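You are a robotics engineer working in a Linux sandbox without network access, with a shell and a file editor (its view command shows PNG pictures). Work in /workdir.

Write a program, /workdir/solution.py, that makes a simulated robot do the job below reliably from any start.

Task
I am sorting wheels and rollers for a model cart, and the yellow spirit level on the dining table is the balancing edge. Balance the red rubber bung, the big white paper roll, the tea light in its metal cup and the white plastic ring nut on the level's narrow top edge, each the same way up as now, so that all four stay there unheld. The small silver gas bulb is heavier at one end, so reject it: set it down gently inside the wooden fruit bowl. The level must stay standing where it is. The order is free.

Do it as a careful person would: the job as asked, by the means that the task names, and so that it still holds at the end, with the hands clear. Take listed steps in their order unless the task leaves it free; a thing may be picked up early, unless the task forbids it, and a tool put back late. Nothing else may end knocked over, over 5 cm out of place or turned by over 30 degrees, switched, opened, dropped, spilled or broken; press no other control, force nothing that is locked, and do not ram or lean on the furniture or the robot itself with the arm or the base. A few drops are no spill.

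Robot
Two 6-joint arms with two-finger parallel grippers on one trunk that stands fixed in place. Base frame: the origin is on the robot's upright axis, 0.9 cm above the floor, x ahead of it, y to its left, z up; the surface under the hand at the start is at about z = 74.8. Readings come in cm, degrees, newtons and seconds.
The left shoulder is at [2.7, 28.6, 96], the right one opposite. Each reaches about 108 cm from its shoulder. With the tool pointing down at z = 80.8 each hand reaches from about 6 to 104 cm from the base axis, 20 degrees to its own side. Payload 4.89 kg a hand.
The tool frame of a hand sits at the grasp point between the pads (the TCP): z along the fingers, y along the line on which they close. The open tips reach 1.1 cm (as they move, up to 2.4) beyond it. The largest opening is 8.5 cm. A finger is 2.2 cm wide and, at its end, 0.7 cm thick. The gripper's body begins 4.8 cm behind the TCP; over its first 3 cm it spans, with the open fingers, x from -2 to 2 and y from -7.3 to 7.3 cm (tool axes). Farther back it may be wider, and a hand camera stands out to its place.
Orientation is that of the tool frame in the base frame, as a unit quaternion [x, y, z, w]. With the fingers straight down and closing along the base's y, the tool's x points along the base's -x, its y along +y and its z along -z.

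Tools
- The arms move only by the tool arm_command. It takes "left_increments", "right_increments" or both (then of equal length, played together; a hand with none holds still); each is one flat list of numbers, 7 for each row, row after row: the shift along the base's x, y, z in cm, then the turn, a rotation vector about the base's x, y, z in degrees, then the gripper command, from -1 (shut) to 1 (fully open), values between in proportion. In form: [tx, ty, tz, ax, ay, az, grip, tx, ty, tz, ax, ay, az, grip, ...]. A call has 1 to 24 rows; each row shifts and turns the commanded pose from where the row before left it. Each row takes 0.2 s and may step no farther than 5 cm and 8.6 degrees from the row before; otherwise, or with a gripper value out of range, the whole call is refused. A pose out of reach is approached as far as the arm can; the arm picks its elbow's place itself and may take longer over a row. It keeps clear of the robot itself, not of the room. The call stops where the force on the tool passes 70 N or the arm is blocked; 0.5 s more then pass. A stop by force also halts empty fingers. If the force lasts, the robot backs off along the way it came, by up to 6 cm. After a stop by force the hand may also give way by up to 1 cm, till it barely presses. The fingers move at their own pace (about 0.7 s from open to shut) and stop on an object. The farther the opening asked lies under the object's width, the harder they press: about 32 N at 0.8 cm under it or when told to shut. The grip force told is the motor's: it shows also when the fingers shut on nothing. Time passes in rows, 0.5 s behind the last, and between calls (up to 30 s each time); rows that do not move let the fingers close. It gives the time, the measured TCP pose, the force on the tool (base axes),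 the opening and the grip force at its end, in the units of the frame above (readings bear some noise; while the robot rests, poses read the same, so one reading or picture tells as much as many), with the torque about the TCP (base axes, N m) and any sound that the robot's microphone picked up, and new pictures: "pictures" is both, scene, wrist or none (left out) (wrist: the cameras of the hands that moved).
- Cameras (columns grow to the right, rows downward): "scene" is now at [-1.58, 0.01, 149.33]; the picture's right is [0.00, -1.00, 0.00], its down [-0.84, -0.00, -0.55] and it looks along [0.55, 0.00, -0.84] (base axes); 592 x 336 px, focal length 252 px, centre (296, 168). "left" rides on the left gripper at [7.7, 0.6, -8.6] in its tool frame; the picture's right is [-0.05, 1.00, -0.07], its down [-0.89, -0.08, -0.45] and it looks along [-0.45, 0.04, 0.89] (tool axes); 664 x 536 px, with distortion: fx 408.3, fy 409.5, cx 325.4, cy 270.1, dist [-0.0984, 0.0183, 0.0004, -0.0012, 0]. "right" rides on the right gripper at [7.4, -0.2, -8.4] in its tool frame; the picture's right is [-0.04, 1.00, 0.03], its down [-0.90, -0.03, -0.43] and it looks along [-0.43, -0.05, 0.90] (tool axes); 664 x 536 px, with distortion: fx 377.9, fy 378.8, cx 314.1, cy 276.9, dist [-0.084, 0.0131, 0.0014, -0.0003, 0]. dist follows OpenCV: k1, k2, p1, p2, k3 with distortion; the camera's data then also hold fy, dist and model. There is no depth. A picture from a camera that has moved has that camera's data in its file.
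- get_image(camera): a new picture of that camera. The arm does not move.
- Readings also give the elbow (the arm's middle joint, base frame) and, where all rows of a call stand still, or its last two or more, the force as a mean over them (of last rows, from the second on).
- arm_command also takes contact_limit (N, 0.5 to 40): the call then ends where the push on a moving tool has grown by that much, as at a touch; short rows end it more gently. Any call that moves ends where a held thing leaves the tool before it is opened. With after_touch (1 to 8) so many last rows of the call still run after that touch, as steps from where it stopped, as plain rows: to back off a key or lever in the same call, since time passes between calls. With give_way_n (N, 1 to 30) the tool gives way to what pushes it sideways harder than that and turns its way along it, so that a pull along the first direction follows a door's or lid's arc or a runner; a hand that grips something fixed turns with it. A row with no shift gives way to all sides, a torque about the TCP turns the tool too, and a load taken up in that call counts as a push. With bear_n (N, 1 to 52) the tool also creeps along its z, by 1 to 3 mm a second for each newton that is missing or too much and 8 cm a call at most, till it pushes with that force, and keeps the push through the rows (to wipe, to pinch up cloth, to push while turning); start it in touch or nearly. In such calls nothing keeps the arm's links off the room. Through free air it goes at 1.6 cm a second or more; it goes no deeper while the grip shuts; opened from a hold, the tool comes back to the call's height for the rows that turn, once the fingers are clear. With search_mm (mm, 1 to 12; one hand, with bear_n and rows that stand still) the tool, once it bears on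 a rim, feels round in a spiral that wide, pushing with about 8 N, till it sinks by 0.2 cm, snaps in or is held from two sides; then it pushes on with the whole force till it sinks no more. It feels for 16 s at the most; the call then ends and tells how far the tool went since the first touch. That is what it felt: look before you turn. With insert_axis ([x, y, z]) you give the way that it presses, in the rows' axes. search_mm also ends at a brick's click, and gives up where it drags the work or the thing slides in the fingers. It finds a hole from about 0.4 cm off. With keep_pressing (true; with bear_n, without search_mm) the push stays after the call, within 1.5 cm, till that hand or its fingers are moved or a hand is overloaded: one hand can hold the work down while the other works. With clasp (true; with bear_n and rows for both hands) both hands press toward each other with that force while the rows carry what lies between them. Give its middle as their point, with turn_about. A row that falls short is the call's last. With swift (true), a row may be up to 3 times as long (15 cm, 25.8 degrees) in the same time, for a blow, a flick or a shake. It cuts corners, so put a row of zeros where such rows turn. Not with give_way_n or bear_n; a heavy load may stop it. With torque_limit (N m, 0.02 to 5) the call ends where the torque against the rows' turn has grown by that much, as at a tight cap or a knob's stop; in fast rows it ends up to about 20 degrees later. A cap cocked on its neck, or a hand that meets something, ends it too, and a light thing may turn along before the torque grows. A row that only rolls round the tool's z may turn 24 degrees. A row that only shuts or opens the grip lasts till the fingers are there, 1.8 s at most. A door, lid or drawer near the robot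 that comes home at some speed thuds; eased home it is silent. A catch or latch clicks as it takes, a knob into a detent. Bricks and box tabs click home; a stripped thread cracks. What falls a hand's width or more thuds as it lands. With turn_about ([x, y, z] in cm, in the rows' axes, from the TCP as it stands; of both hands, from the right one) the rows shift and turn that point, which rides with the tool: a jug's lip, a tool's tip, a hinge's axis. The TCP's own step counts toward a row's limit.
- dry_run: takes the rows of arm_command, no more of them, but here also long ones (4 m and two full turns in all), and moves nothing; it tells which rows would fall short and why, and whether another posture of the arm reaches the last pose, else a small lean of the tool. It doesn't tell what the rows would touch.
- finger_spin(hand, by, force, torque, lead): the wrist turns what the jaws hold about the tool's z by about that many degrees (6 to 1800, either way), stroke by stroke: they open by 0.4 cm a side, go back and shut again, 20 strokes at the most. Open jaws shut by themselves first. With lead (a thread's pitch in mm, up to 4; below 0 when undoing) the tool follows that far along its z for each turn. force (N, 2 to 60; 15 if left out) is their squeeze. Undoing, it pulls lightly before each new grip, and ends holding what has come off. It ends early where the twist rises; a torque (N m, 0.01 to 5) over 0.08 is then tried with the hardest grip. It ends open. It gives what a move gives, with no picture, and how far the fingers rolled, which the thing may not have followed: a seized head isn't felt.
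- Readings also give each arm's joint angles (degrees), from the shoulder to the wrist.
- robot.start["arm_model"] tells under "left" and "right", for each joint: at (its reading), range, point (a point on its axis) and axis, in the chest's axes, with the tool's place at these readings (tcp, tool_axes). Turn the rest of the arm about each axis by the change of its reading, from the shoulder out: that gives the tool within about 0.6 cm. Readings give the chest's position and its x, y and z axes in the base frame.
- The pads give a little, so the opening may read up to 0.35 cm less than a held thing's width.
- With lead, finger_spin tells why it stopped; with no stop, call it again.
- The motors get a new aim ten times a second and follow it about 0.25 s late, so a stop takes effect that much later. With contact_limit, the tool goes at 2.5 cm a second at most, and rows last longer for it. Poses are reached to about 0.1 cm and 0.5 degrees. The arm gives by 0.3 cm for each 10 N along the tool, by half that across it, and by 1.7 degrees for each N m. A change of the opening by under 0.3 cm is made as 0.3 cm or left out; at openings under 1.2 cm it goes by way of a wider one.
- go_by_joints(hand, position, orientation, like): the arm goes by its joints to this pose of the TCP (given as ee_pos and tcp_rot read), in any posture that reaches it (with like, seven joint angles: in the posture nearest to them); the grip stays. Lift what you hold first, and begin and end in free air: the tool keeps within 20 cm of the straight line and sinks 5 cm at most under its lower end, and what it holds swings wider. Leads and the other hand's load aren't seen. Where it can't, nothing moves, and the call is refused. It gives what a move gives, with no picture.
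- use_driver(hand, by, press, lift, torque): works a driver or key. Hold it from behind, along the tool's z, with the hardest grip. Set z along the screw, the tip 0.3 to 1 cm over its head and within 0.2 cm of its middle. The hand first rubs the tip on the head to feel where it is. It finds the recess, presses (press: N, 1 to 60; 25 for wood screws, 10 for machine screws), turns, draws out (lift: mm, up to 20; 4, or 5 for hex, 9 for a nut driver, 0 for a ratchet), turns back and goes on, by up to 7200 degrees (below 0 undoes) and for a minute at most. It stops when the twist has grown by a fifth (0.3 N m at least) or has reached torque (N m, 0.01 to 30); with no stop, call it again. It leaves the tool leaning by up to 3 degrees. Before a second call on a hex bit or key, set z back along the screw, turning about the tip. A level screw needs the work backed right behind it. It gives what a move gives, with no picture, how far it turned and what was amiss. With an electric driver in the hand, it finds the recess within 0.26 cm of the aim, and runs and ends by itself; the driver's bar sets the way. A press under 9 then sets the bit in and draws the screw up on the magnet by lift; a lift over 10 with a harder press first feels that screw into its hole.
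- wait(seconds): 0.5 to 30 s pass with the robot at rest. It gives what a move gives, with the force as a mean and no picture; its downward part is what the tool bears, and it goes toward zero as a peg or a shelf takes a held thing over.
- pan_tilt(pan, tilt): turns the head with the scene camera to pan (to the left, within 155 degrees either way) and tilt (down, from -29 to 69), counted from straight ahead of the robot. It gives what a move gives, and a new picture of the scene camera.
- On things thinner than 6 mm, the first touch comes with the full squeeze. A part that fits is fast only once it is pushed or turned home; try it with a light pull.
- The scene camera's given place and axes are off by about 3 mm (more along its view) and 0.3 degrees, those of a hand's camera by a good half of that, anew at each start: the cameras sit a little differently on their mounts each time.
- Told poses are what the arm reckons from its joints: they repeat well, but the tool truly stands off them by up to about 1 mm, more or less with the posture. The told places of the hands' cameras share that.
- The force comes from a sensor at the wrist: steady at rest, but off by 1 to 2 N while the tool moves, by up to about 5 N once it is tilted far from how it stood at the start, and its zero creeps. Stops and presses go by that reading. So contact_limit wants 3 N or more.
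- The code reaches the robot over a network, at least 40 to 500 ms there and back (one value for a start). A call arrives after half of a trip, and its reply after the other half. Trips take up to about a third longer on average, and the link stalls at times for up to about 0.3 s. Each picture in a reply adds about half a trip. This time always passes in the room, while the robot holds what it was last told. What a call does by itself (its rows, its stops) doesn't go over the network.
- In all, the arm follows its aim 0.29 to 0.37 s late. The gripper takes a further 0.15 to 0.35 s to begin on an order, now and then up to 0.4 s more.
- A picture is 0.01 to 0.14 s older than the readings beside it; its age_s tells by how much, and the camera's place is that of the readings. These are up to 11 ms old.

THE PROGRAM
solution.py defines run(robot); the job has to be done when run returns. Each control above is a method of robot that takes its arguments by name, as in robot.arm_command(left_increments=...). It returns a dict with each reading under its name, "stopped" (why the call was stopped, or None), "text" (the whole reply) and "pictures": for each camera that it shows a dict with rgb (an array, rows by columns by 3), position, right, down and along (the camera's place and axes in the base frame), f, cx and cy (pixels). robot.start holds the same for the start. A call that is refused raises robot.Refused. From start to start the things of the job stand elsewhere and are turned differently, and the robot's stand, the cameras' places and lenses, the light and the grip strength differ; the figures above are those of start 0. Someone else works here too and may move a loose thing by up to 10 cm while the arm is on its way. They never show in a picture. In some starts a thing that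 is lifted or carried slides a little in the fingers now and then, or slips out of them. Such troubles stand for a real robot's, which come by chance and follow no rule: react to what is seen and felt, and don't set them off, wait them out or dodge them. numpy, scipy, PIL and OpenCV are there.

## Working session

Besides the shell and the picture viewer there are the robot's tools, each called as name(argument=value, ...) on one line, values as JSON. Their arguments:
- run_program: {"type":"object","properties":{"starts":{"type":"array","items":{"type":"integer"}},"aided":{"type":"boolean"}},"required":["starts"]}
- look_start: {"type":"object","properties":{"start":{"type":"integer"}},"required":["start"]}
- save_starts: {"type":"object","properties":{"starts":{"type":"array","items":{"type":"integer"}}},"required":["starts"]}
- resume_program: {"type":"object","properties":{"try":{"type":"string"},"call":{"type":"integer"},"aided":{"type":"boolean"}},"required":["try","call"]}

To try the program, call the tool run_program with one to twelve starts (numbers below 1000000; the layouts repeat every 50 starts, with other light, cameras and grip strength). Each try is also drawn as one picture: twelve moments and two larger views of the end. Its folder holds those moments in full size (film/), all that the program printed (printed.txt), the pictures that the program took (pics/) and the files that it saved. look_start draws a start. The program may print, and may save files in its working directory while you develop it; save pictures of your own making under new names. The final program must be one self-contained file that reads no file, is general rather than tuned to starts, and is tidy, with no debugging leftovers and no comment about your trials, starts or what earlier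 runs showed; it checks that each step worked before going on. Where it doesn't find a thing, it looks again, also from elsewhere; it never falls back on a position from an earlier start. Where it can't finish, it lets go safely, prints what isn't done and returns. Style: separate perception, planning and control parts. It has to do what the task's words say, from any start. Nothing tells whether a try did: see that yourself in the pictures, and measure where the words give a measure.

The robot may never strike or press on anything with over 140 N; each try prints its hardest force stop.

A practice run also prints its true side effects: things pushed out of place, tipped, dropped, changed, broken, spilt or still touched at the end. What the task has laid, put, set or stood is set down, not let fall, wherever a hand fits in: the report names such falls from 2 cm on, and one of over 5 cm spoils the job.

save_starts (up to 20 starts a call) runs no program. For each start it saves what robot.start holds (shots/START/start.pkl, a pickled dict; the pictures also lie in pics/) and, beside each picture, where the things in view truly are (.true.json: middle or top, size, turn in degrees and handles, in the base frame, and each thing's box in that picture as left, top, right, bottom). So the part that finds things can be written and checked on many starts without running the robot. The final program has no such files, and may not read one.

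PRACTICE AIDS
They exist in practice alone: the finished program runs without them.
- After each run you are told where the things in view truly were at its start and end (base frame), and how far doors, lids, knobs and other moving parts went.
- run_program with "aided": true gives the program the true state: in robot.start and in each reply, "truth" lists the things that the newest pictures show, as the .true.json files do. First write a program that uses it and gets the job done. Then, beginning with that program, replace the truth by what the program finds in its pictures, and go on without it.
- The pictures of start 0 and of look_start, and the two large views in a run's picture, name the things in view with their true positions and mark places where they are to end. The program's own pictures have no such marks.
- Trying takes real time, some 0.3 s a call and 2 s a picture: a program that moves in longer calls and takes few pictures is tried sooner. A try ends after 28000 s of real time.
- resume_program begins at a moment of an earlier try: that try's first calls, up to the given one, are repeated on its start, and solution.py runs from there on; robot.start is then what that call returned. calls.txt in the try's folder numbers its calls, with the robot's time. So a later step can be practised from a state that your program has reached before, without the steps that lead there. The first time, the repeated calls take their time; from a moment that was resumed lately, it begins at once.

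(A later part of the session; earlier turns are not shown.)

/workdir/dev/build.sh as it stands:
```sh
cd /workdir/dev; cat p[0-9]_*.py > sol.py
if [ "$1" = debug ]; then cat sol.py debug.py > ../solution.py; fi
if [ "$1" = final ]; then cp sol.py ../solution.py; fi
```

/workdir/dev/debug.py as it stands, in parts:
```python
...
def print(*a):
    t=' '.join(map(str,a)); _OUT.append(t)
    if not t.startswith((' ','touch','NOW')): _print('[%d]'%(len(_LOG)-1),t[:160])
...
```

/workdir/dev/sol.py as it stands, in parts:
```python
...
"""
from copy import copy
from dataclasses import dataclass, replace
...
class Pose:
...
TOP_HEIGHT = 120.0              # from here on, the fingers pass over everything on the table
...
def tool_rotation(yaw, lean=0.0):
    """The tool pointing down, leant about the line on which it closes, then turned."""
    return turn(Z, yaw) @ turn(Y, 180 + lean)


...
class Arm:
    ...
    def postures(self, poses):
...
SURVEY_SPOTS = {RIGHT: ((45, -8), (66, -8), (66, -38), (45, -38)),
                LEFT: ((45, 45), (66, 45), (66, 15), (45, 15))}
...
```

```bash
cd /workdir/dev && cat p6_control.py; cat debug.py
```

```text
# ======================================================================================
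# Control
# ======================================================================================

TOUCH, BUMP = 4.0, 7.0          # newtons at which a feeling and a guarded move end
FREE_STRIDE, LOADED_STRIDE, CAREFUL_STRIDE = 3.5, 2.0, 0.4
SURVEY_SPOTS = {RIGHT: ((45, -8), (66, -8), (66, -38), (45, -38)),
                LEFT: ((45, 45), (66, 45), (66, 15), (45, 15))}
SURVEY_VARIANTS = (((0, 0), 15), ((9, -12), 0), ((-7, 9), 22))      # shift of the spots, and lean
MOST_ROUNDS, MOST_FAILURES = 24, 7


class Hand:
    """Moves one arm and tells what it senses."""

    def __init__(self, robot, arm):
        self.robot, self.arm, self.readings = robot, arm, robot.start
        self.opening = FULL_OPENING
        self.load = None        # the held thing, in the tool's frame
        self.camera_errors = []

    def reading(self, name):
        return self.readings[f"{self.arm.name}_{name}"]

    @property
    def pose(self):
        return Pose(np.array(self.reading("ee_pos"), float),
                    Rotation.from_quat(self.reading("tcp_rot")).as_matrix())

    @property
    def width(self):
        return float(np.clip(self.reading("grip_width"), 0, FULL_OPENING))

    @property
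    def squeeze(self):
        return self.reading("gripper_force")

    @property
    def fingers(self):
        return Thing(Fingers(self.width), self.pose)

    def follow(self, path, **options):
        """Goes through some poses, a row each; returns why it stopped early, if it did."""
        grip = 2 * self.opening / FULL_OPENING - 1
        for first in range(0, len(path), 24):
            poses = [self.pose, *path[first:first + 24]]
            rows = [np.r_[(*a.way_to(b), grip)] for a, b in zip(poses, poses[1:])]
            increments = {f"{self.arm.name}_increments": np.ravel(rows).tolist()}
            try:
                self.readings = self.robot.arm_command(**increments, **options)
            except self.robot.Refused as refusal:
                raise Trouble(f"a move was refused ({refusal})") from refusal
            if self.readings["stopped"]:
                return self.readings["stopped"].split(";")[0]
        return None

    def move(self, path, **options):
        """Follows a path that has to be free."""
        stopped = self.follow(path, **options)
        shift, rotation = self.pose.way_to(path[-1])
        if stopped or np.linalg.norm(shift) > 1.0 or np.linalg.norm(rotation) > 5:
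            raise Trouble(stopped or f"the {self.arm.name} arm fell short")

    def line_to(self, goal, stride):
        return self.arm.between(self.pose, goal, stride)

    def go(self, goal, stride=FREE_STRIDE, **options):
        self.move(self.line_to(goal, stride), **options)

    def set_opening(self, opening):
        self.opening = min(opening, FULL_OPENING)
        self.follow([self.pose] * 4)

    def grip(self, shape):
        """Shuts in short steps, as a long one ends in a hard squeeze, till the hold is firm."""
        first, step, firm = (0.25, 0.035, 1.2) if shape.fragile else (0.38, 0.32, 9.0)
        diameter = 2 * shape.radius
        self.set_opening(min(self.opening, diameter + 1.0))
        for opening in diameter + np.arange(first, -1.0, -step):
            if step < 0.3:      # the fingers make no shorter move than that, so they back off first
                self.set_opening(opening + 0.38)
            self.set_opening(opening)
            if self.squeeze > firm:
                break
        if self.squeeze <= firm or abs(self.width - diameter) > 0.55:
            raise Trouble("the fingers didn't close on it")

    def release(self):
        self.set_opening(self.width + 2 * LEAVING_ROOM)
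        self.load = None

    def look(self, calibrate=False):
        self.follow([self.pose], pictures="wrist")
        picture = self.readings["pictures"][self.arm.name]
        if calibrate:
            self.camera_errors.append(camera_error(picture, self.fingers))
        return hand_view(picture, self.fingers, np.median(self.camera_errors, axis=0))


class Job:
    """Surveys the table, brings each thing to its place, and surveys again after any trouble."""

    def __init__(self, robot):
        self.hands = {arm: Hand(robot, arm) for arm in ARMS}
        self.scene = None
        self.ways_up = {BULB: 0}        # the stance in which each thing was first taken
        self.set_gently = set()
        self.failures = dict.fromkeys(SMALL_THINGS, 0)
        self.blocked = {shape: [] for shape in SMALL_THINGS}
        self.poor_surveys = 0

    def work(self):
        for _ in range(MOST_ROUNDS):
            try:
                self.survey()
                if self.poor_surveys in range(1, len(SURVEY_VARIANTS)):
                    continue
                if not self.transfer_all():
                    break
            except Trouble as trouble:
                print(f"Looking again: {trouble}")
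                self.recover()
        with suppress(Trouble):
            for hand in self.hands.values():
                self.rest(hand)
        self.report()

    def unfinished(self):
        """The things that weren't both set down gently and last seen in their places."""
        def in_place(thing):
            return (self.scene.base_under(thing) is (BOWL if thing.shape is BULB else LEVEL)
                    and thing.stance == self.ways_up[thing.shape])

        return [shape for shape in SMALL_THINGS if not (
            shape in self.set_gently and shape in self.scene.things
            and in_place(self.scene.things[shape]))]

    def report(self):
        for shape in self.unfinished():
            goal = "set down in the bowl" if shape is BULB else "balanced on the level"
            print(f"Not done: the {shape.name} has not been {goal}.")
        if not self.unfinished():
            print("Done: the four wheels stand on the level and the bulb lies in the bowl.")

    def stances(self, shape):
        """The stances that a thing may be found in; once handled, it may have tipped over."""
        return shape.stances + ((0,) if shape in WHEELS and shape in self.ways_up else ())

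    # ---------------------------------------------------------------- getting about

    def travel(self, hand, goal):
        space = Space(self.scene, hand.arm, max(hand.width, hand.opening), hand.load)
        hand.move(plan_path(space, hand.pose, goal, LOADED_STRIDE if hand.load else FREE_STRIDE))

    def rest(self, hand):
        headroom = TOP_HEIGHT - hand.pose.position[2]
        if headroom > 1 and self.scene:
            self.travel(hand, hand.arm.rest)
        elif np.linalg.norm(hand.pose.position - hand.arm.rest.position) > 1.5:
            hand.go(raised(hand.pose, max(headroom, 0)))
            hand.go(hand.arm.rest)

    def survey(self):
        """Finds everything anew from above; after a poor survey, from other spots."""
        for hand in self.hands.values():
            self.rest(hand)
            hand.opening = FULL_OPENING
        shift, lean = SURVEY_VARIANTS[self.poor_surveys % len(SURVEY_VARIANTS)]
        self.poor_surveys += 1
        views = []
        for arm, spots in SURVEY_SPOTS.items():
            hand = self.hands[arm]
            for spot in np.add(spots, shift):
                hand.go(Pose(np.r_[spot, TOP_HEIGHT], tool_rotation(0, lean)))
                views.append(hand.look(calibrate=True))
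            hand.go(arm.rest)
        table = find_table(views)
        level, bowl = find_level(views, table), find_bowl(views, table)
        if not (level and bowl):
            raise Trouble(f"the {BOWL.name if level else LEVEL.name} doesn't show")
        bowl_views = self.look_into(bowl)
        self.scene = Scene(table, {LEVEL: level, BOWL: bowl, HOOK: find_hook(bowl_views, bowl)})
        stances = {shape: self.stances(shape) for shape in SMALL_THINGS}
        self.scene.things.update(find_small_things(views + bowl_views, self.scene, stances))
        if all(shape in self.scene.things for shape in SMALL_THINGS):
            self.poor_surveys = 0

    def look_into(self, bowl):
        hand, views = self.hands[LEFT if bowl.position[1] > 0 else RIGHT], []
        for aside in (-7, 7):
            eye = np.r_[bowl.position[:2] + (-6, aside), TOP_HEIGHT + 12]
            hand.go(viewing_pose(hand.arm, eye, bowl.position + 22 * Z))
            views.append(hand.look())
        return views

    # ---------------------------------------------------------------- handling things

    def transfer_all(self):
        """Moves what can be moved toward its place; tells whether there was anything."""
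        moved = False
        for shape in sorted(self.unfinished(), key=lambda shape: self.failures[shape] // 2):
            thing = self.scene.things.get(shape)
            if not thing or self.failures[shape] >= MOST_FAILURES:
                continue
            way_up = self.ways_up.get(shape, thing.stance)
            plan = plan_transfer(self.scene, thing, way_up, self.blocked[shape])
            if plan:
                self.transfer(shape, plan)
                moved = True
        return moved

    def transfer(self, shape, plan):
        hand = self.hands[plan.arm]
        try:
            self.rest(self.hands[plan.arm.other])
            self.reach_around(hand, shape, plan.rotation)
            self.take(hand, shape)
            self.set_down(hand, plan.place)
        except Trouble as trouble:
            self.failures[shape] += 1
            raise Trouble(f"{shape.name}: {trouble}") from trouble

    def find_again(self, hand, shape):
        """Makes a resting thing's place exact from close by."""
        thing = self.scene.things[shape]
        seen = track(hand.look(), self.scene.table, thing, self.stances(shape))
        if not seen or seen.stance != thing.stance:
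            raise Trouble("it doesn't rest where and as it did")
        self.scene.things[shape] = seen
        return seen

    def reach_around(self, hand, shape, rotation):
        """Brings open fingers around a thing, looking on the way whether it is still there."""
        thing = self.scene.things[shape]
        hand.opening = opening_around(shape)
        self.travel(hand, raised(grasp_pose(thing, rotation), LOOK_HEIGHT))
        for rise, limit in ((thing.height + 1, BUMP), (0, TOUCH)):
            seen = self.find_again(hand, shape)
            twist = (heading(seen.axis) - heading(thing.axis) + 90) % 180 - 90 if seen.lying else 0
            if abs(twist) > 20:
                raise Trouble("it has been turned")
            goal = raised(grasp_pose(seen, turn(Z, twist) @ rotation), rise)
            touched = hand.follow(hand.line_to(goal, CAREFUL_STRIDE), contact_limit=limit)
            if np.linalg.norm(goal.position - hand.pose.position) > 0.4:
                self.blocked[shape].append(rotation)
                raise Trouble("something is in the fingers' way")
            if touched:
                hand.go(raised(hand.pose, 0.2))

    def take(self, hand, shape):
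        thing = self.scene.things[shape]
        self.ways_up.setdefault(shape, thing.stance)
        self.set_gently.discard(shape)
        hand.grip(shape)
        hand.load = thing.relative_to(hand.pose)
        hand.go(raised(hand.pose, carry_height(thing)), 2 * CAREFUL_STRIDE)
        self.check_load(hand)

    def check_load(self, hand):
        """Makes sure that the thing is still held, and notes how far it has slid."""
        view = hand.look()
        seen = track_load(view, hand.fingers, hand.load)
        if not (seen if hand.load.shape.fragile else hand.squeeze > 2):
            hand.load = None
            raise Trouble("it has slipped out of the fingers")
        hand.load = seen or hand.load
        return view

    def line_up(self, hand, place):
        """Hovers right over a place, as the hand's camera sees it; returns the pose to go down to."""
        things = self.scene.things
        self.travel(hand, raised(place.tool_pose(self.scene, hand.load), place.approach, 1))
        for _ in range(4):
            view = self.check_load(hand)
            if place.base:
                others = [things[shape] for shape in self.set_gently if shape in things]
                view = view.without(t.surface() for t in (hand.load.carried_by(hand.pose), *others))
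                seen = (track_level if place.base is LEVEL else track_bowl)(view, things[place.base])
                if not seen:
                    raise Trouble(f"the {place.base.name} is not where it was")
                things[place.base] = seen
            goal = place.tool_pose(self.scene, hand.load)
            above = raised(goal, place.approach, 1)
            if flat_distance(above.position, hand.pose.position) < 0.5:
                return goal
            hand.go(above, CAREFUL_STRIDE, contact_limit=BUMP)
        raise Trouble("the hand can't be lined up with its place")

    def lower(self, hand, place, goal):
        """Lowers the held thing till its base bears it; a fragile one slides up in its light grip."""
        fragile = hand.load.shape.fragile
        near, below = raised(goal, 0.7, 1), raised(goal, -0.5 if fragile else -1.2, 1)
        touched = hand.follow(hand.line_to(near, CAREFUL_STRIDE) + hand.arm.between(near, below, 0.1),
                              contact_limit=TOUCH)
        if hand.pose.position[2] > near.position[2] or hand.squeeze < 0.5:
            self.check_load(hand)
        if hand.pose.position[2] > place.tool_pose(self.scene, hand.load).position[2] + 0.9:
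            raise Trouble("something is in the way to its place")
        if not (touched or fragile):
            raise Trouble("nothing bears it at its place")

    def set_down(self, hand, place):
        shape = hand.load.shape
        self.lower(hand, place, self.line_up(hand, place))
        thing = self.scene.things[shape] = hand.load.carried_by(place.tool_pose(self.scene, hand.load))
        hand.release()
        self.set_gently.add(shape)
        hand.go(raised(hand.pose, max(place.approach, thing.height + 2), 1), 2 * CAREFUL_STRIDE)
        self.find_again(hand, shape)

    def recover(self):
        """Puts back what is still held, and lifts the fingers clear of what lies between them."""
        for hand in self.hands.values():
            if hand.load:
                with suppress(Trouble):
                    self.check_load(hand)
                    self.set_down(hand, plan_parking(self.scene, hand.arm, hand.pose, hand.load))
            if self.scene and hand.pose.position[2] < TOP_HEIGHT - 10:
                with suppress(Trouble):
                    self.back_off(hand)

    def back_off(self, hand):
        if hand.load:
            drop = hand.load.carried_by(hand.pose).foot[2] - self.scene.table.height + 0.3
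            hand.follow(hand.line_to(raised(hand.pose, -drop), CAREFUL_STRIDE), contact_limit=TOUCH)
        hand.release()
        space = Space(self.scene, hand.arm, hand.opening)
        goals = [raised(hand.pose, 5, slant) for slant in (0, 1)]
        goal = goals[space.clearance(goals).argmax()]
        hand.follow(hand.line_to(goal, CAREFUL_STRIDE), contact_limit=BUMP)


def run(robot):
    Job(robot).work()


# ---------------------------------------------------------------- debug wrapper
import pickle as _pickle, time as _time, traceback as _tb
_NAMES={BUNG:'rubber bung',ROLL:'new tag roll',TEA_LIGHT:'tea light',NUT:'tap back nut',BULB:'gas bulb',LEVEL:'spirit level',BOWL:'fruit bowl',HOOK:'fruit bowl'}
_T={}; _LOG=[]; _OUT=[]; _print=print
def print(*a):
    t=' '.join(map(str,a)); _OUT.append(t)
    if not t.startswith((' ','touch','NOW')): _print('[%d]'%(len(_LOG)-1),t[:160])
class _Proxy:
    def __init__(s,r):
        s._r=r; s.start=r.start; s.Refused=r.Refused; s._keep('start',{},r.start)
    def _keep(s,name,kw,rep):
        d={k:v for k,v in rep.items() if k!='pictures'}
        d['pictures']={c:{k:v for k,v in p.items() if k!='rgb'} for c,p in (rep.get('pictures') or {}).items()}
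        d['call']=name; d['kw']=kw; d['stack']=[f.name for f in _tb.extract_stack()[-8:-2]]; _LOG.append(d)
        for t in rep.get('truth') or []:
            if 'centre' in t: _T[t['name']]=t
    def __getattr__(s,name):
        f=getattr(s._r,name)
        def call(**kw):
            rep=f(**kw); s._keep(name,kw,rep); return rep
        return call
def _err(t):
    if t is None: return 'None'
    T=_T.get(_NAMES[t.shape])
    if not T: return '%s at %s sc%.2f'%(t.shape.name,t.position.round(2),t.score)
    c=np.array(T['centre'],float)
    if t.shape in(LEVEL,BOWL,HOOK): c[2]=T['foot_top_z'][0]
    a=''
    if t.shape is BULB: a='a%.0f'%((heading(t.axis)-T['yaw']+270)%360-180)
    if t.shape is HOOK: a='a%.0f'%((heading(t.pose.rotation[:,0])-T['yaw']+180)%360-180)
    if t.shape is LEVEL: a='a%.1f'%((heading(t.pose.rotation[:,0])-T['yaw']+90)%180-90)
    return '%s e%s %s sc%.2f tilt %.0f/%s'%(t.shape.name,(t.position-c).round(2),a,t.score,np.degrees(np.arccos(np.clip(t.axis[2],-1,1))),T['tilt'])
def _pack(x):
    if isinstance(x,Thing) and hasattr(x.shape,'name'): return ('thing',x.shape.name,x.position,x.pose.rotation,x.scale,x.score)
    if isinstance(x,Pose): return ('pose',x.position,x.rotation)
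    if isinstance(x,(int,float,str)): return x
def _wrap(name,show):
    f=globals().get(name)
    if f is None: return
    def g(*a,**k):
        t0=_time.time(); r=f(*a,**k)
        _LOG[-1].setdefault('perc',[]).append((name,[_pack(x) for x in a],_pack(r)))
        print('  [%d] %s: %s (%.1fs)'%(len(_LOG)-1,name,show(r,*a),_time.time()-t0)); return r
    globals()[name]=g
for _n in('find_level','find_bowl','find_hook','track','track_level','track_bowl','track_base','search_near'): _wrap(_n,lambda r,*a:_err(r))
_wrap('find_small_things',lambda r,*a:'\n      '+'\n      '.join(_err(t) for t in r.values()))
_wrap('find_table',lambda r,*a:'%.2f vs %s'%(r.height,_T.get('spirit level',{}).get('foot_top_z')))
_wrap('track_load',lambda r,v,f,load:'None' if r is None else 'moved %s '%(r.position-load.position).round(2)+_err(r.carried_by(f.pose))+' w%.2f'%f.shape.opening)
_wrap('plan_transfer',lambda r,sc,t,*a:t.shape.name+' NO PLAN' if r is None else '%s %s cost %.1f lean %.0f at %s'%(t.shape.name,r.arm.name,r.cost,np.degrees(np.arcsin(r.rotation[2,0])),r.place.point.round(1)))
_wrap('plan_path',lambda r,sp,a,b,st:'%s n%d z %s'%('load' if sp.loaded else 'free',len(r),' '.join('%.0f'%(p.position[2]-sp.floor) for p in r[::2]) if sp.loaded else ''))
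_lower=Job.lower
def _lower2(self,hand,place,goal):
    try: _lower(self,hand,place,goal)
    finally: print('  touch',(hand.pose.position-goal.position).round(2),hand.reading('force'),hand.squeeze)
Job.lower=_lower2
_grip=Hand.grip
def _grip2(self,shape):
    try: _grip(self,shape)
    finally: print('  grip asked %.2f'%self.opening,self.width,self.squeeze)
Hand.grip=_grip2
_run=run
def run(robot):
    try: _run(_Proxy(robot))
    except Exception as e: _OUT.append(_tb.format_exc()); _print('CRASH',repr(e),[(f.name,f.lineno) for f in _tb.extract_tb(e.__traceback__)[-3:]])
    finally:
        _pickle.dump(_LOG,open('log.pkl','wb')); open('out.txt','w').write('\n'.join(_OUT)+'\n')
```

```bash
cd /workdir/dev && cat p2_core.py p3_find.py
```

```text
# ======================================================================================
# Perception
# ======================================================================================

LEAST_LIKENESS = 0.5


class View:
    """A white-balanced picture with its camera, and a mask of where it shows the room."""

    def __init__(self, camera, colour, free):
        self.eye = np.array(camera["position"], float)
        self.axes = np.array([camera[key] for key in ("right", "down", "along")], float)
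        self.focal = float(camera["f"]), float(camera.get("fy", camera["f"]))
        self.centre = float(camera["cx"]) - 0.5, float(camera["cy"]) - 0.5
        self.distortion = [float(k) for k in camera.get("dist", [0] * 5)]
        self.camera, self.colour, self.free = camera, colour, free
        self.emphasis, self._edges = 1.0, {}

    @classmethod
    def of(cls, picture):
        rgb = cv2.GaussianBlur(np.asarray(picture["rgb"], np.float32), (0, 0), 1.0)
        darkest = rgb.min(axis=2)
        low, high = np.percentile(darkest, (80, 97))
        white = rgb[(darkest >= low) & (darkest <= high)].mean(axis=0)
        free = np.zeros(darkest.shape, np.float32)
        free[3:-3, 3:-3] = 1
        return cls(picture, rgb / (white + 1e-3), free)

    def project(self, points):
        local = ((points - self.eye) @ self.axes.T).astype(np.float32)
        depth = np.maximum(local[..., 2], 0.5)
        x, y = local[..., 0] / depth, local[..., 1] / depth
        k1, k2, p1, p2, k3 = self.distortion
        r2 = np.minimum(x * x + y * y, 2.5)
        gain = 1 + r2 * (k1 + r2 * (k2 + r2 * k3)) + 2 * (p1 * y + p2 * x)
        return np.stack([(x * gain + p2 * r2) * self.focal[0] + self.centre[0],
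                         (y * gain + p1 * r2) * self.focal[1] + self.centre[1]], axis=-1)

    def cover(self, points):
        """A mask of the part of the picture that a convex body covers."""
        mask = np.zeros_like(self.free)
        ahead = points[(points - self.eye) @ self.axes[2] > 0.5]
        if len(ahead):
            cv2.fillConvexPoly(mask, cv2.convexHull(self.project(ahead)).astype(np.int32), 1)
        return mask

    def within(self, mask):
        view = copy(self)
        view.free = self.free * mask
        return view

    def without(self, bodies):
        """The view with some convex bodies, each given by its points, left out."""
        return self.within(sum(self.cover(points) for points in bodies) == 0)

    def warmth(self):
        """The view with nothing in it but how yellow or wooden things are."""
        tint = self.log_colour[..., 1:2] - self.log_colour[..., 2:]
        return View(self.camera, np.clip(tint / 0.6, 0.25, 1), self.free)

    def resolution(self, point):
        """Pixels for each cm at a point."""
        return self.focal[0] / max((point - self.eye) @ self.axes[2], 1.0)

    def shows(self, points):
        """The share of the points that lie in the free part of the picture."""
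        return float(sample(self.free, self.project(np.atleast_2d(points))).mean())

    @cached_property
    def log_colour(self):
        return np.log(self.colour + 0.07)

    @cached_property
    def gradients(self):
        return gradients(self.log_colour)

    def edges(self, blur):
        """The picture's edge field, spread out by about so many pixels."""
        blur = 2 ** (round(2 * np.log2(max(blur, 1.0))) / 2)
        if blur not in self._edges:
            self._edges[blur] = edge_field(*self.gradients, blur) * self.emphasis
        return self._edges[blur]


class ClothView(View):
    """A view turned to look straight down, in which the cloth's stripes count for less."""

    def __init__(self, view, table):
        axes = (turn(Z, table.weave) * (1, -1, -1)).T
        depth, focal, size = view.eye[2] - table.height, 360.0, 800
        aim = axes @ view.axes[2]
        cx, cy = size / 2 - focal * aim[:2] / max(aim[2], 0.7)
        camera = dict(zip(("right", "down", "along"), axes), position=view.eye,
                      f=focal, cx=cx, cy=cy)
        x, y = np.meshgrid(np.arange(size) + 0.5 - cx, np.arange(size) + 0.5 - cy)
        pixels = view.project(view.eye + np.dstack([x, y, focal + 0 * x]) @ axes * (depth / focal))
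        free = cv2.erode(sample(view.free, pixels), np.ones((3, 3), np.uint8))
        super().__init__(camera, sample(view.colour, pixels), free)
        self.oddness = unlike_stripes(self.gradients, int(min(16 * focal / depth, size / 2)))
        self.emphasis = 0.35 + 0.65 * self.oddness[..., None]


def unlike_stripes(slopes, length):
    """From 0 to 1: how far edges stand out from those that run on along a row or a column."""
    across, down = np.linalg.norm(slopes, axis=3)
    lines = np.array([across.T, down])
    stripes = ndimage.median_filter(lines.ravel(), length).reshape(lines.shape)
    across, down = np.maximum(lines - 1.5 * stripes, 0) ** 2
    excess = cv2.GaussianBlur(across.T + down, (0, 0), 1.4)
    return excess / (excess + 0.01 ** 2)


def sample(image, pixels):
    """The image's values at the pixels, zero outside of it."""
    rows = pixels.reshape(-1, *pixels.shape[-2:]).astype(np.float32)
    values = cv2.remap(image, rows, None, cv2.INTER_LINEAR)
    return values.reshape(pixels.shape[:-1] + image.shape[2:])


def gradients(image):
    return [cv2.Scharr(image, -1, dx, 1 - dx).reshape(image.shape) / 32 for dx in (1, 0)]


def edge_field(gx, gy, blur):
    """Edges as vectors at twice the angle of their normals, of length 1 on a clear edge's crest."""
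    xx, yy, xy = (cv2.GaussianBlur((a * b).sum(axis=2), (0, 0), blur)
                  for a, b in ((gx, gx), (gy, gy), (gx, gy)))
    crest = cv2.dilate(xx + yy, np.ones((3, 3), np.uint8))
    return np.dstack([xx - yy, 2 * xy]) / (0.8 * (xx + yy) + 0.2 * crest + 0.012 ** 2)[..., None]


def edge_support(view, thing, shifts, slack):
    """How much of the thing's outline lies on edges, for each shift of the thing."""
    points, directions = thing.outline(view.eye)
    distances = np.linalg.norm(points - view.eye, axis=1)
    weights = np.linalg.norm(np.cross(directions, points - view.eye), axis=1) / distances ** 2
    weights = np.float32(weights / weights.sum())
    dx, dy = unit(view.project(points + 0.05 * directions) - view.project(points)).T
    pixels = view.project(points + shifts[:, None])
    field = sample(view.edges(max(slack, 0.05) * view.focal[0] / distances.min()), pixels)
    agreement = field[..., 0] * (dy * dy - dx * dx) - field[..., 1] * (2 * dx * dy)
    free = sample(view.free, pixels)
    seen = np.maximum(free @ weights, thing.shape.least_seen)
    return (np.maximum(agreement, 0) * free) @ weights / seen


def fuse(scores):
    """The mean over the better views, as a thing may be hidden in some."""
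    return np.sort(scores, axis=0)[-3:].mean(axis=0)


def support(views, thing, shifts=np.zeros((1, 3)), slack=0.0):
    return fuse([edge_support(view, thing, shifts, slack) for view in views])


def best_match(views, guesses, span, step, axes=(X, Y)):
    """The best of the guesses, each shifted over a grid along the axes."""
    shifts = np.array(list(product(steps(span, step), repeat=len(axes)))) @ np.array(axes)
    scores = np.array([support(views, guess, shifts, step / 3) for guess in guesses])
    i, j = np.unravel_index(scores.argmax(), scores.shape)
    return replace(guesses[i], pose=guesses[i].pose.shifted(shifts[j]), score=float(scores[i, j]))


def turned_copies(thing, angles, axis=Z):
    return [replace(thing, pose=thing.pose.turned(turn(axis, angle))) for angle in angles]


def refine(views, thing, step, axes=(X, Y), turn_axis=None, resize=False):
    """Fits a thing in ever finer steps: its place, and its turn and size if asked."""
    while step > 0.02:
        thing = best_match(views, [thing], 2 * step, step, axes)
        guesses = []
        if turn_axis is not None or resize:
            change = steps(2 * step, step) / np.abs(thing.shape.surface).max()
        if turn_axis is not None:
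            guesses += turned_copies(thing, np.degrees(change), turn_axis)
        if resize:
            guesses += [replace(thing, scale=float(scale))
                        for scale in np.unique(np.clip(thing.scale + change / 2, 0.92, 1.08))]
        if guesses:
            thing = best_match(views, guesses, step, step, axes)
        step /= 2
    return replace(thing, score=float(support(views, thing)[0]))


def camera_error(picture, fingers):
    """How far a hand's camera sits off its told place, in tool axes, seen from its fingers."""
    views = [View.of(picture)]
    seen = refine(views, best_match(views, [fingers], 0.6, 0.15, (X, Y, Z)), 0.1, (X, Y, Z))
    return -fingers.pose.to_local(seen.position) if seen.score > 0.4 else np.zeros(3)


def hand_view(picture, fingers, error):
    """A hand camera's view with its place corrected and its own fingers left out."""
    view = View.of({**picture, "position": picture["position"] + fingers.pose.rotation @ error})
    return view.without(fingers.pose.to_world(block) for block in fingers.shape.blocks())


def nearest(views, points, count=5):
    """The views that show the points from closest by."""
    points = np.atleast_2d(points)
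    showing = [view for view in views if view.shows(points) > 0.35]
    return sorted(showing, key=lambda view: np.linalg.norm(view.eye - points.mean(axis=0)))[:count]


def plane_grid(height, cell, angle=0.0):
    """A level grid of points over all that the arms can reach in front of the robot."""
    x, y = np.meshgrid(steps(44, cell), steps(78, cell), indexing="ij")
    return Pose(np.array([60, 0, height]), turn(Z, angle)).to_world(np.dstack([x, y, 0 * x]))


def laid_flat(views, images, grid):
    """Each view's image on a grid, and where each view is free there."""
    pixels = [view.project(grid) for view in views]
    return (np.array([sample(image, at) for image, at in zip(images, pixels)]),
            np.array([sample(view.free, at) for view, at in zip(views, pixels)]))


def find_table(views):
    """The table lies at the height at which the views agree on the cloth's pattern."""
    patterns = []
    for view in views:
        green = view.log_colour[..., 1]
        lit = cv2.erode(view.free * (view.colour[..., 0] > 0.35), np.ones((11, 11), np.uint8))
        patterns.append(np.clip(green - cv2.GaussianBlur(green, (0, 0), 3), -0.05, 0.05) * lit)

    def agreement(height):
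        flat = laid_flat(views, patterns, plane_grid(height, 0.6, 25))[0]
        return (flat.sum(axis=0) ** 2 - (flat ** 2).sum(axis=0)).sum()

    height = 75.0
    for span, step in ((5.0, 0.5), (0.4, 0.05)):
        height = max(height + steps(span, step), key=agreement)

    grid = plane_grid(height, 0.25)
    flat, _ = laid_flat(views, patterns, grid)
    gx, gy = gradients(cv2.GaussianBlur(flat.sum(axis=0), (0, 0), 1.0))
    weave = np.degrees(np.angle(((gy + 1j * gx) ** 4).sum())) / 4

    grid = plane_grid(height, 0.25, weave)
    flat, free = laid_flat(views, [view.colour[..., 0] for view in views], grid)
    seen = free.max(axis=0) > 0.99
    cloth = seen & (np.where(free > 0.99, flat, 1).min(axis=0) > 0.3)
    rows, columns = (longest_run(cloth.sum(axis) > 0.5 * seen.sum(axis)) for axis in (1, 0))
    return Table(float(height), float(weave), grid[rows, columns] @ turn(Z, weave))


def longest_run(flags):
    """First and last index of the longest run of true flags; short gaps don't count."""
    runs, _ = ndimage.label(ndimage.binary_closing(flags, iterations=16) | flags)
    longest = np.bincount(runs[runs > 0], minlength=1).argmax()
    return np.flatnonzero(runs == longest)[[0, -1]]


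def warm_map(views, table, grid):
    """The share of the views that see yellow or wood at each point of a grid over the table."""
    warm = [np.float32(view.warmth().colour[..., 0] > 0.5) for view in views]
    flat, free = laid_flat(views, warm, grid)
    share = (flat * free).sum(axis=0) / np.maximum(free.sum(axis=0), min(2, len(views)))
    return share * (table.inset(grid) > 0)


def best_spot(image, grid, inside, around):
    """Where a map is highest within one mask and lowest within another."""
    kernel = np.float32(inside / inside.sum() - around / around.sum())
    response = cv2.filter2D(image, -1, kernel, borderType=cv2.BORDER_CONSTANT)
    return response.max(), grid[np.unravel_index(response.argmax(), response.shape)]


def find_level(views, table):
    grid = plane_grid(table.height + LEVEL.height / 2, 0.5)
    warm = warm_map(views, table, grid)
    x, y = np.meshgrid(steps(28, 0.5), steps(28, 0.5), indexing="ij")
    spots = []
    for angle in range(0, 180, 3):
        along, across, _ = np.abs(np.dstack([x, y, 0 * x]) @ turn(Z, angle)).transpose(2, 0, 1)
        bar = (along < LEVEL.cap) & (across < LEVEL.half_width)
        flanks = (along < 27) & (across < 5.5) & ((across > 3) | (along > LEVEL.half_length))
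        spots.append((*best_spot(warm, grid, bar, flanks), angle))
    contrast, spot, angle = max(spots, key=lambda entry: entry[0])
    level = Thing(LEVEL, Pose(spot - LEVEL.height / 2 * Z, turn(Z, angle)))
    views = nearest(views, level.surface())
    if contrast < 0.35 or not views:
        return None
    level = best_match(views, turned_copies(level, steps(3, 0.75)), 2.0, 0.25)
    level = refine(views, level, 0.15, turn_axis=Z, resize=True)
    return level if level.score > 0.5 else None


def find_bowl(views, table):
    grid = plane_grid(table.height + 7, 0.5)
    radius = np.hypot(*np.meshgrid(steps(18, 0.5), steps(18, 0.5)))
    contrast, spot = best_spot(warm_map(views, table, grid), grid, (radius > 8) & (radius < 13),
                               (radius > 14) & (radius < 18))
    bowl = Thing(BOWL, Pose(spot - 7 * Z, np.eye(3)))
    views = nearest(views, bowl.surface())
    if contrast < 0.35 or not views:
        return None
    bowl = best_match(views, [replace(bowl, scale=s) for s in 1 + steps(0.06, 0.02)], 3.0, 0.3)
    bowl = refine(views, bowl, 0.15, resize=True)
    return bowl if bowl.score > 0.55 else None


def find_hook(views, bowl):
    """The hook is fixed in the bowl, so only its heading is open."""
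    guesses = turned_copies(replace(bowl, shape=HOOK), np.arange(0, 360, 2.0))
    scores = [np.mean([edge_support(view, guess, np.zeros((1, 3)), 0.15) for view in views])
              for guess in guesses]
    return replace(guesses[int(np.argmax(scores))], score=float(max(scores)))


def busy_spots(cloth_views, table):
    """Spots on the table with edges that the cloth's stripes don't explain, the busiest first."""
    grid = plane_grid(table.height + 1, 0.25)
    edges = [view.oddness * view.free for view in cloth_views]
    busy = fuse([cv2.GaussianBlur(flat, (0, 0), 5) for flat in laid_flat(cloth_views, edges, grid)[0]])
    peaks = (busy == ndimage.maximum_filter(busy, 15)) & (busy > 0.3) & (table.inset(grid) > 0)
    return grid[peaks][np.argsort(-busy[peaks])][:25] - Z


def resting(shape, foot, stance):
    """The shape resting on a point in some stance; on its side, at every heading."""
    thing = Thing(shape, Pose(foot, turn(Y, 90 - 90 * stance)))
    thing = replace(thing, pose=thing.pose.shifted(thing.height / 2 * Z))
    return turned_copies(thing, range(0, 360, 15) if thing.lying else [0])


def colours(views, thing):
    """The thing's own colour, and how much the middle of its end face differs from that."""
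    found = []
    for view in views:
        patch = thing.pose.to_world(thing.shape.patch(thing.pose.to_local(view.eye)))
        middle = 0.35 * patch + 0.65 * patch.mean(axis=0)
        outer, inner = (sample(view.log_colour, view.project(points)) for points in (patch, middle))
        found.append([*np.median(outer, axis=0), np.median(np.abs(inner - outer).mean(axis=1))])
    return np.median(found, axis=0)


def likeness(views, thing):
    """The support for a small thing's outline, less what speaks against it being that thing."""
    *colour, contrast = colours(views, thing)
    shape, tint = thing.shape, np.ptp(colour)
    if shape.colour == "silver":
        runs_on = support(views, thing, np.outer((-1, 1), thing.axis) * shape.length).max()
        doubts = np.maximum([runs_on - 0.15, tint - 0.12, contrast - 0.08], 0)
        return thing.score - doubts @ (0.5, 0.2, 0.5)
    right_colour = colour[0] - colour[1] > 0.42 if shape.colour == "red" else tint < 0.42
    right_face = thing.lying or (contrast > 0.17) == (shape.core > 0)
    return thing.score if right_colour and right_face else 0.0


def fit_thing(views, shape, foot, stances, span):
    """The best fit of a small thing that rests within the span around a point."""
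    fits = []
    for stance in stances:
        thing = best_match(views, resting(shape, foot, stance), span, 0.35)
        thing = refine(views, thing, 0.16, turn_axis=Z if thing.lying else None)
        fits.append(replace(thing, score=likeness(views, thing)))
    return max(fits, key=lambda fit: fit.score)


def find_small_things(views, scene, stances):
    """The small things that the views show on the table, on the level or in the bowl."""
    table, level, bowl = scene.table, scene.things[LEVEL], scene.things[BOWL]
    cloth = [ClothView(view.without([level.surface(), bowl.surface()]), table) for view in views]
    inside = [view.within(view.cover(bowl.outline(view.eye)[0])) for view in views]
    on_table = [(cloth, spot) for spot in busy_spots(cloth, table)]
    on_level = [(views, level.pose.to_world(x * X + LEVEL.height * Z)) for x in steps(20, 4)]
    in_bowl = [(inside, bowl.position + (x, y, BOWL.floor)) for x, y in product(steps(5, 5), repeat=2)]
    ranked = []
    for shape in SMALL_THINGS:
        for seat_views, spot in on_table + (in_bowl if shape is BULB else on_level):
            witnesses = nearest(seat_views, spot, 4)
            if witnesses:
                thing = fit_thing(witnesses, shape, spot, stances[shape], 2.5)
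                ranked.append((thing.score + 0.03 * len(witnesses), thing))
    found = {}
    for _, thing in sorted(ranked, key=lambda entry: -entry[0]):
        taken = any(flat_distance(thing.position, other.position) < other.shape.radius + 0.5
                    for other in found.values())
        if thing.score > LEAST_LIKENESS and not taken:
            found.setdefault(thing.shape, thing)
    return found


def track(view, table, thing, stances):
    """A small thing found again near where it rested, or None."""
    seen = fit_thing([ClothView(view, table)], thing.shape, thing.foot, stances, 1.4)
    return seen if seen.score > LEAST_LIKENESS else None


def track_load(view, fingers, load):
    """A held thing, which may have slid down between the pads, or None if it doesn't show."""
    held = replace(load, pose=(fingers.pose @ load.pose).shifted(-1.5 * Z))
    seen = best_match([view], [held], 2.2, 0.1, [Z])
    tips = fingers.pose.to_world(fingers.shape.tip * Z)
    between_pads = seen.foot[2] + seen.height > tips[2] - 0.2
    return seen.relative_to(fingers.pose) if seen.score > 0.4 and between_pads else None


def track_level(view, level):
    """The level's sideways place, made exact from close by, or None if it isn't there."""
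    across, warmth = [level.pose.rotation[:, 1]], view.warmth()
    seen = best_match([warmth], turned_copies(level, steps(3, 1)), 2.5, 0.15, across)
    seen = refine([view, warmth], seen, 0.1, across, turn_axis=Z)
    return seen if seen.score > 0.57 else None


def track_bowl(view, bowl):
    """The bowl found again where it stood, or None."""
    seen = best_match([view], [bowl], 0.8, 0.1)
    return seen if seen.score > 0.55 else None
```

```bash
cd /workdir/dev && cat t_plan.py rl.py show.py showlog.py common.py; ls /workdir /workdir/*/ | head -80
```

```text
from common import *
from sol import *
import time,sys
N={'rubber bung':BUNG,'new tag roll':ROLL,'tea light':TEA_LIGHT,'tap back nut':NUT,'gas bulb':BULB}
def true_scene(s):
    T=truth(s); z=T['spirit level']['foot_top_z'][0]; th={}
    th[LEVEL]=Thing(LEVEL,Pose(np.r_[T['spirit level']['centre'][:2],z],turn(Z,T['spirit level']['yaw'])))
    b=T['fruit bowl_top']; th[BOWL]=Thing(BOWL,Pose(np.r_[b['top'][:2],z],np.eye(3))); th[HOOK]=Thing(HOOK,Pose(np.r_[b['top'][:2],z],turn(Z,b['yaw'])))
    for n,sh in N.items():
        if n in T: th[sh]=Thing(sh,Pose(np.array(T[n]['centre']),turn(Z,T[n]['yaw']-90)@turn(Y,90) if sh is BULB else np.eye(3)))
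    x0=min(40,min(t.position[0] for t in th.values())-8,th[BOWL].position[0]-24)
    return Scene(Table(z,np.float32([[x0,-60],[130,-60],[130,100],[x0,100]]),0),th)
def pose(d,h): return Pose(np.array(d[h+'_ee_pos']),Rotation.from_quat(d[h+'_tcp_rot']).as_matrix())
def go(s):
    sc=true_scene(s); d=start(s); out=f'{s}: '
    p=pose(d,'left'); tree=cKDTree(sc.things[HOOK].surface())
    c,r=LEFT.spheres([p.shifted(Z*h) for h in np.linspace(0,120-p.position[2],12)],Fingers(8.5).spheres()); g=(tree.query(c)[0]-r).min(1)
    out+='raise %.1f/%.1f '%(g[0],g.min())
    for sh in (BULB,)+(WHEELS if len(sys.argv)>1 else ()):
        if sh not in sc.things: continue
        t0=time.time(); t=sc.things[sh]
        try:
            pl=plan_transfer(sc,t); t1=time.time(); g=grasp_pose(t,pl.rotation); load=in_hand(t,g); q=pl.place.tool_pose(sc,load)
            sp=Space(sc,pl.arm,opening_around(sh)); a=plan_path(sp,pl.arm.rest,g.shifted(Z*LOOK_HEIGHT),4); ca=sp.clearance(a).min()
            sp=Space(sc,pl.arm,2*sh.radius,load); t2=time.time(); b=plan_path(sp,g.shifted(Z*7.7),raised(q,pl.place.approach,1),2); cb=sp.clearance(b).min(); sp=Space(sc,pl.arm,3.3,ignore=[sh]); ca=sp.clearance(plan_path(sp,b[-1],pl.arm.rest,3)).min(); t3=time.time()
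            sc.things[sh]=replace(t,pose=q@load.pose)
            out+='| %s %s c%.1f l%.0f %.1f %.1f h%.0f t%.0f/%.0f '%(sh.name[-4:],pl.arm.name[0],pl.cost,np.degrees(np.arcsin(pl.rotation[2,0])),ca,cb,max(x.position[2] for x in b)-g.position[2],t1-t0,t3-t2)
        except Trouble as e: out+=f'| {sh.name} !!! {e} '
    return out
if __name__=='__main__':
    d=start(7)
    for a in ARMS: P=a.postures([pose(d,a.name)]); print(P.joints[0].round(1).tolist(),P.yaw,P.slack,d[a.name+'_elbow'])
    from multiprocessing import Pool
    for o in Pool(2).imap(go,[s for s in starts() if 'fruit bowl_top' in truth(s) and 'spirit level' in truth(s)]): print(o)
"""run logs"""
from common import *
from sol import *
import sys,time
SH={s.name:s for s in (*WHEELS,BULB,LEVEL,BOWL,HOOK)}
NAMES={BUNG:'rubber bung',ROLL:'new tag roll',TEA_LIGHT:'tea light',NUT:'tap back nut',BULB:'gas bulb',LEVEL:'spirit level',BOWL:'fruit bowl',HOOK:'fruit bowl'}
def unpack(x):
    if isinstance(x,tuple) and x[0]=='thing': return Thing(SH[x[1]],Pose(x[2],x[3]),x[4],x[5])
    if isinstance(x,tuple) and x[0]=='pose': return Pose(x[1],x[2])
    return x
class Run:
    def __init__(s,name):
        s.name=name; s.L=pickle.load(open(f'/workdir/runs/{name}/log.pkl','rb')); s.files={}; s.hand={}; s.T=[]; T={}
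        for h in('left','right'):
            F=sorted(glob.glob(f'/workdir/runs/{name}/pics/*_{h}.png')); I=[i for i,d in enumerate(s.L) if h in d['pictures']]
            assert len(F)==len(I),(name,h,len(F),len(I))
            for i,f in zip(I,F):
                if i: s.files[i]=f; s.hand[i]=h
        for d in s.L:
            T={**T,**{t['name']:t for t in d.get('truth') or [] if 'centre' in t}}; s.T.append(T)
        s.files=dict(sorted(s.files.items())); s._err={}
    def picture(s,i): return {**s.L[i]['pictures'][s.hand[i]],'rgb':cv2.imread(s.files[i])[:,:,::-1].copy()}
    def tool(s,i,h=None): h=h or s.hand[i]; d=s.L[i]; return Pose(np.array(d[h+'_ee_pos']),Rotation.from_quat(d[h+'_tcp_rot']).as_matrix())
    def width(s,i): return min(s.L[i][s.hand[i]+'_grip_width'],8.5)
    def fingers(s,i): return Thing(Fingers(s.width(i)),s.tool(i))
    def error(s,h):
        f=f'/workdir/dev/cache/{s.name}_{h}.npy'
        if h not in s._err:
            if not os.path.exists(f): np.save(f,np.median([camera_error(s.picture(i),s.fingers(i)) for i in [i for i in s.files if s.hand[i]==h][:4]],0))
            s._err[h]=np.load(f)
        return s._err[h]
    def view(s,i): return hand_view(s.picture(i),s.fingers(i),s.error(s.hand[i]))
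    def calls(s,fn):
        return [(i,[unpack(x) for x in a],unpack(r)) for i,d in enumerate(s.L) for n,a,r in d.get('perc',[]) if n==fn]
    def true(s,i,sh):
        t=s.T[i][NAMES[sh]]; c=np.array(t['centre'],float)
        if sh in(LEVEL,BOWL,HOOK): c[2]=t['foot_top_z'][0]
        return Thing(sh,Pose(c,turn(Z,t['yaw']-90)@turn(Y,90) if sh is BULB else turn(Z,t['yaw'])))
def runs(*pats): return [os.path.basename(os.path.dirname(f)) for p in pats for f in sorted(glob.glob(f'/workdir/runs/{p}/log.pkl'))]
def draw(view,things=(),cols=((0,255,0),(255,0,0),(0,255,255)),mask=True):
    im=np.clip(view.colour[:,:,::-1]*200,0,255).astype(np.uint8).copy()
    if mask: im[cv2.Canny((view.free*255).astype(np.uint8),50,100)>0]=(255,255,0)
    for t,c in zip(things,cols):
        if t is None: continue
        for p in view.project(t.outline(view.eye)[0]): cv2.circle(im,(int(round(p[0])),int(round(p[1]))),1,c,-1)
    return im
def crop(view,im,point,r,size=220,text=''):
    p=view.project(np.array([point]))[0]; k=size/(2*r*view.resolution(point))
    o=cv2.warpAffine(im,np.float32([[k,0,size/2-k*p[0]],[0,k,size/2-k*p[1]]]),(size,size),flags=cv2.INTER_CUBIC)
    cv2.putText(o,text,(2,12),0,.42,(0,0,0),3); cv2.putText(o,text,(2,12),0,.42,(0,255,255),1); return o
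"""show.py RUN ncol scale i j k : pictures with found (green) and true (blue) outlines"""
from rl import *
R=Run(sys.argv[1]); n=int(sys.argv[2]); sc=float(sys.argv[3]); ims=[]
for a in sys.argv[4:]:
    if ':' in a: R=Run(a.split(':')[0]); a=a.split(':')[1]
    i=int(a); v=R.view(i)
    found=[unpack(r) for f,_,r in R.L[i].get('perc',[]) if isinstance(r,tuple) and r[0]=='thing' and 'load' not in f]
    im=draw(v,found,[(0,255,0)]*len(found),mask=False) if not os.environ.get('RAW') else draw(v,mask=False)
    im=cv2.resize(im,None,fx=sc,fy=sc,interpolation=cv2.INTER_AREA); cv2.putText(im,'%s %d'%(R.name[4:],i),(3,14),0,.5,(0,255,255),1); ims.append(im)
cv2.imwrite('/tmp/a.png',grid(ims,n))
import pickle,sys,numpy as np
L=pickle.load(open(f'/workdir/runs/{sys.argv[1]}/log.pkl','rb')); a,b=int(sys.argv[2]),int(sys.argv[3]); name=sys.argv[4] if len(sys.argv)>4 else None
for i,d in enumerate(L):
    if a<=i<=b:
        h='left' if 'left_increments' in d['kw'] else 'right'; r=np.array(d['kw'].get(h+'_increments',[0]*7)).reshape(-1,7)
        T=[(t['centre'],t['yaw'],t['tilt']) for t in d.get('truth') or [] if name and name in t['name'] and 'centre' in t]
        if 'time_s' in d: print(i,'%.1f'%d['time_s'],h[0],'/'.join(x for x in d['stack'][-3:-1]),len(r),'g%.2f'%((r[-1,6]+1)*4.25),d[h+'_ee_pos'],'w',d[h+'_grip_width'],d[h+'_gripper_force'],'F',d[h+'_force'],T or '',(d['stopped'] or '')[:110])
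import json,pickle,os,numpy as np,cv2
def truth(s):
    seen={}
    for c in ['scene','left','right']:
        for t in json.load(open(f'/workdir/shots/{s}/pics/000_{c}.true.json'))['things']:
            seen[t['name']+('_top' if 'top' in t else '')]=t
    return seen
def start(s): return pickle.load(open(f'/workdir/shots/{s}/start.pkl','rb'))
def starts(): return sorted(int(x) for x in os.listdir('/workdir/shots'))
def grid(ims,n):
    h=max(i.shape[0] for i in ims); w=max(i.shape[1] for i in ims)
    ims=[cv2.copyMakeBorder(i,0,h-i.shape[0],0,w-i.shape[1],cv2.BORDER_CONSTANT) for i in ims]
    while len(ims)%n: ims.append(np.zeros_like(ims[0]))
    return np.vstack([np.hstack(ims[i:i+n]) for i in range(0,len(ims),n)])
def pic(path):
    p=json.load(open(path+'.json'))
    for k in('position','right','down','along','dist'):
        if k in p: p[k]=np.array(p[k],float)
    p['rgb']=cv2.imread(path+'.png')[:,:,::-1].copy(); return p
def project(p,X):
    d=X-p['position']; z=d@p['along']; x=d@p['right']/z; y=d@p['down']/z
    k1,k2,p1,p2,k3=p.get('dist',np.zeros(5)); r2=x*x+y*y; g=1+r2*(k1+r2*(k2+r2*k3))
    xd=x*g+2*p1*x*y+p2*(r2+2*x*x); yd=y*g+p1*(r2+2*y*y)+2*p2*x*y
    return np.stack([p['f']*xd+p['cx'],p.get('fy',p['f'])*yd+p['cy']],-1)
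def plane(p,o,u,v,ur,vr,res,gridcm=0):
    a,b=np.meshgrid(np.arange(ur[0],ur[1],res),np.arange(vr[0],vr[1],res))
    X=np.array(o)+a[...,None]*np.array(u)+b[...,None]*np.array(v)
    m=project(p,X).astype(np.float32)
    im=cv2.remap(p['rgb'][:,:,::-1],m[...,0],m[...,1],cv2.INTER_CUBIC)
    if gridcm:
        ov=im.copy()
        for x in np.arange(np.ceil(ur[0]/gridcm)*gridcm,ur[1],gridcm):
            c=int(round((x-ur[0])/res)); cv2.line(ov,(c,0),(c,9999),(255,255,0)); cv2.putText(im,f'{x:g}',(c+1,10),0,.35,(0,255,0));cv2.putText(ov,f'{x:g}',(c+1,10),0,.35,(0,255,0))
        for y in np.arange(np.ceil(vr[0]/gridcm)*gridcm,vr[1],gridcm):
            c=int(round((y-vr[0])/res)); cv2.line(ov,(0,c),(9999,c),(255,255,0)); cv2.putText(im,f'{y:g}',(0,c-1),0,.35,(0,255,0));cv2.putText(ov,f'{y:g}',(0,c-1),0,.35,(0,255,0))
        im=cv2.addWeighted(im,.7,ov,.3,0)
    return im
import glob
def pics(run,cam):
    return [pic(f[:-4]) for f in sorted(glob.glob(f'/workdir/runs/{run}/pics/*_{cam}.png'))]
/workdir:
dev
dump.py
pics
runs
shots
solution.py
start0

/workdir/dev/:
base_explore.py
build.sh
cache
chair.py
common.py
debug.py
fg.py
geo.py
grips.py
lay.py
mont.py
old
p0_head.py
p1_models.py
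p2_core.py
p3_find.py
p5_plan.py
p6_control.py
rl.py
show.py
showlog.py
sol.py
t_bowl.py
t_bulb.py
t_bulb2.py
t_bulbpics.py
t_close.py
t_diag.py
t_diag2.py
t_fs.py
t_height.py
t_id.py
t_pad.py
t_pad2.py
t_plan.py
t_slide.py
t_survey.py
t_sv.py
t_tr.py
z.py

/workdir/pics/:

/workdir/runs/:
003_start14
004_start0
004_start11
004_start12
004_start16
004_start17
004_start18
004_start19
004_start2
004_start3
004_start5
004_start8
004_start9
005_start0
005_start1
006_start1
007_start1
008_start1
009_start1
010_start0
010_start2
010_start3
010_start4
010_start5
010_start6
011_start10
```

```bash
cd /workdir/dev && sed -i 's/^from copy import copy/from contextlib import suppress\nfrom copy import copy/' p0_head.py && sh build.sh && cat > z.py <<'E'
from sol import *
for var in (((0,0),15),((5,-10),5),((-4,8),15),((-2,8),20),((6,-8),8),((4,7),22),((-4,-8),8)):
    out=[]
    for arm,spots in SURVEY_SPOTS.items():
        P=[Pose(np.r_[s,TOP_HEIGHT],tool_rotation(0,var[1])) for s in np.add(spots,var[0])]
        out.append(arm.postures(P).slack.round(1))
    print(var,out)
E
python3 z.py
```

```text
((0, 0), 15) [array([13.7,  0.2,  6.4, 20.8]), array([20.9,  6.5,  2.5, 16.3])]
((5, -10), 5) [array([17.6,  3.5,  6.6, 21.1]), array([21. ,  6.5, -0.7, 12.8])]
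((-4, 8), 15) [array([10.7, -0.2,  8.7, 22.1]), array([22.7,  9. ,  7.4, 19.4])]
((-2, 8), 20) [array([ 9.9, -3.2,  5.4, 19.6]), array([20.1,  5.7,  4.2, 18.2])]
((6, -8), 8) [array([15.3,  1. ,  4.7, 19.5]), array([19.4,  4.6, -1.9, 12. ])]
((4, 7), 22) [array([ 6.4, -7.8,  0.2, 15.4]), array([15.9,  0.4, -1.3, 13.7])]
((-4, -8), 8) [array([16. ,  8.2, 12.2, 25.2]), array([25.1, 12.1,  5.1, 12.4])]
```

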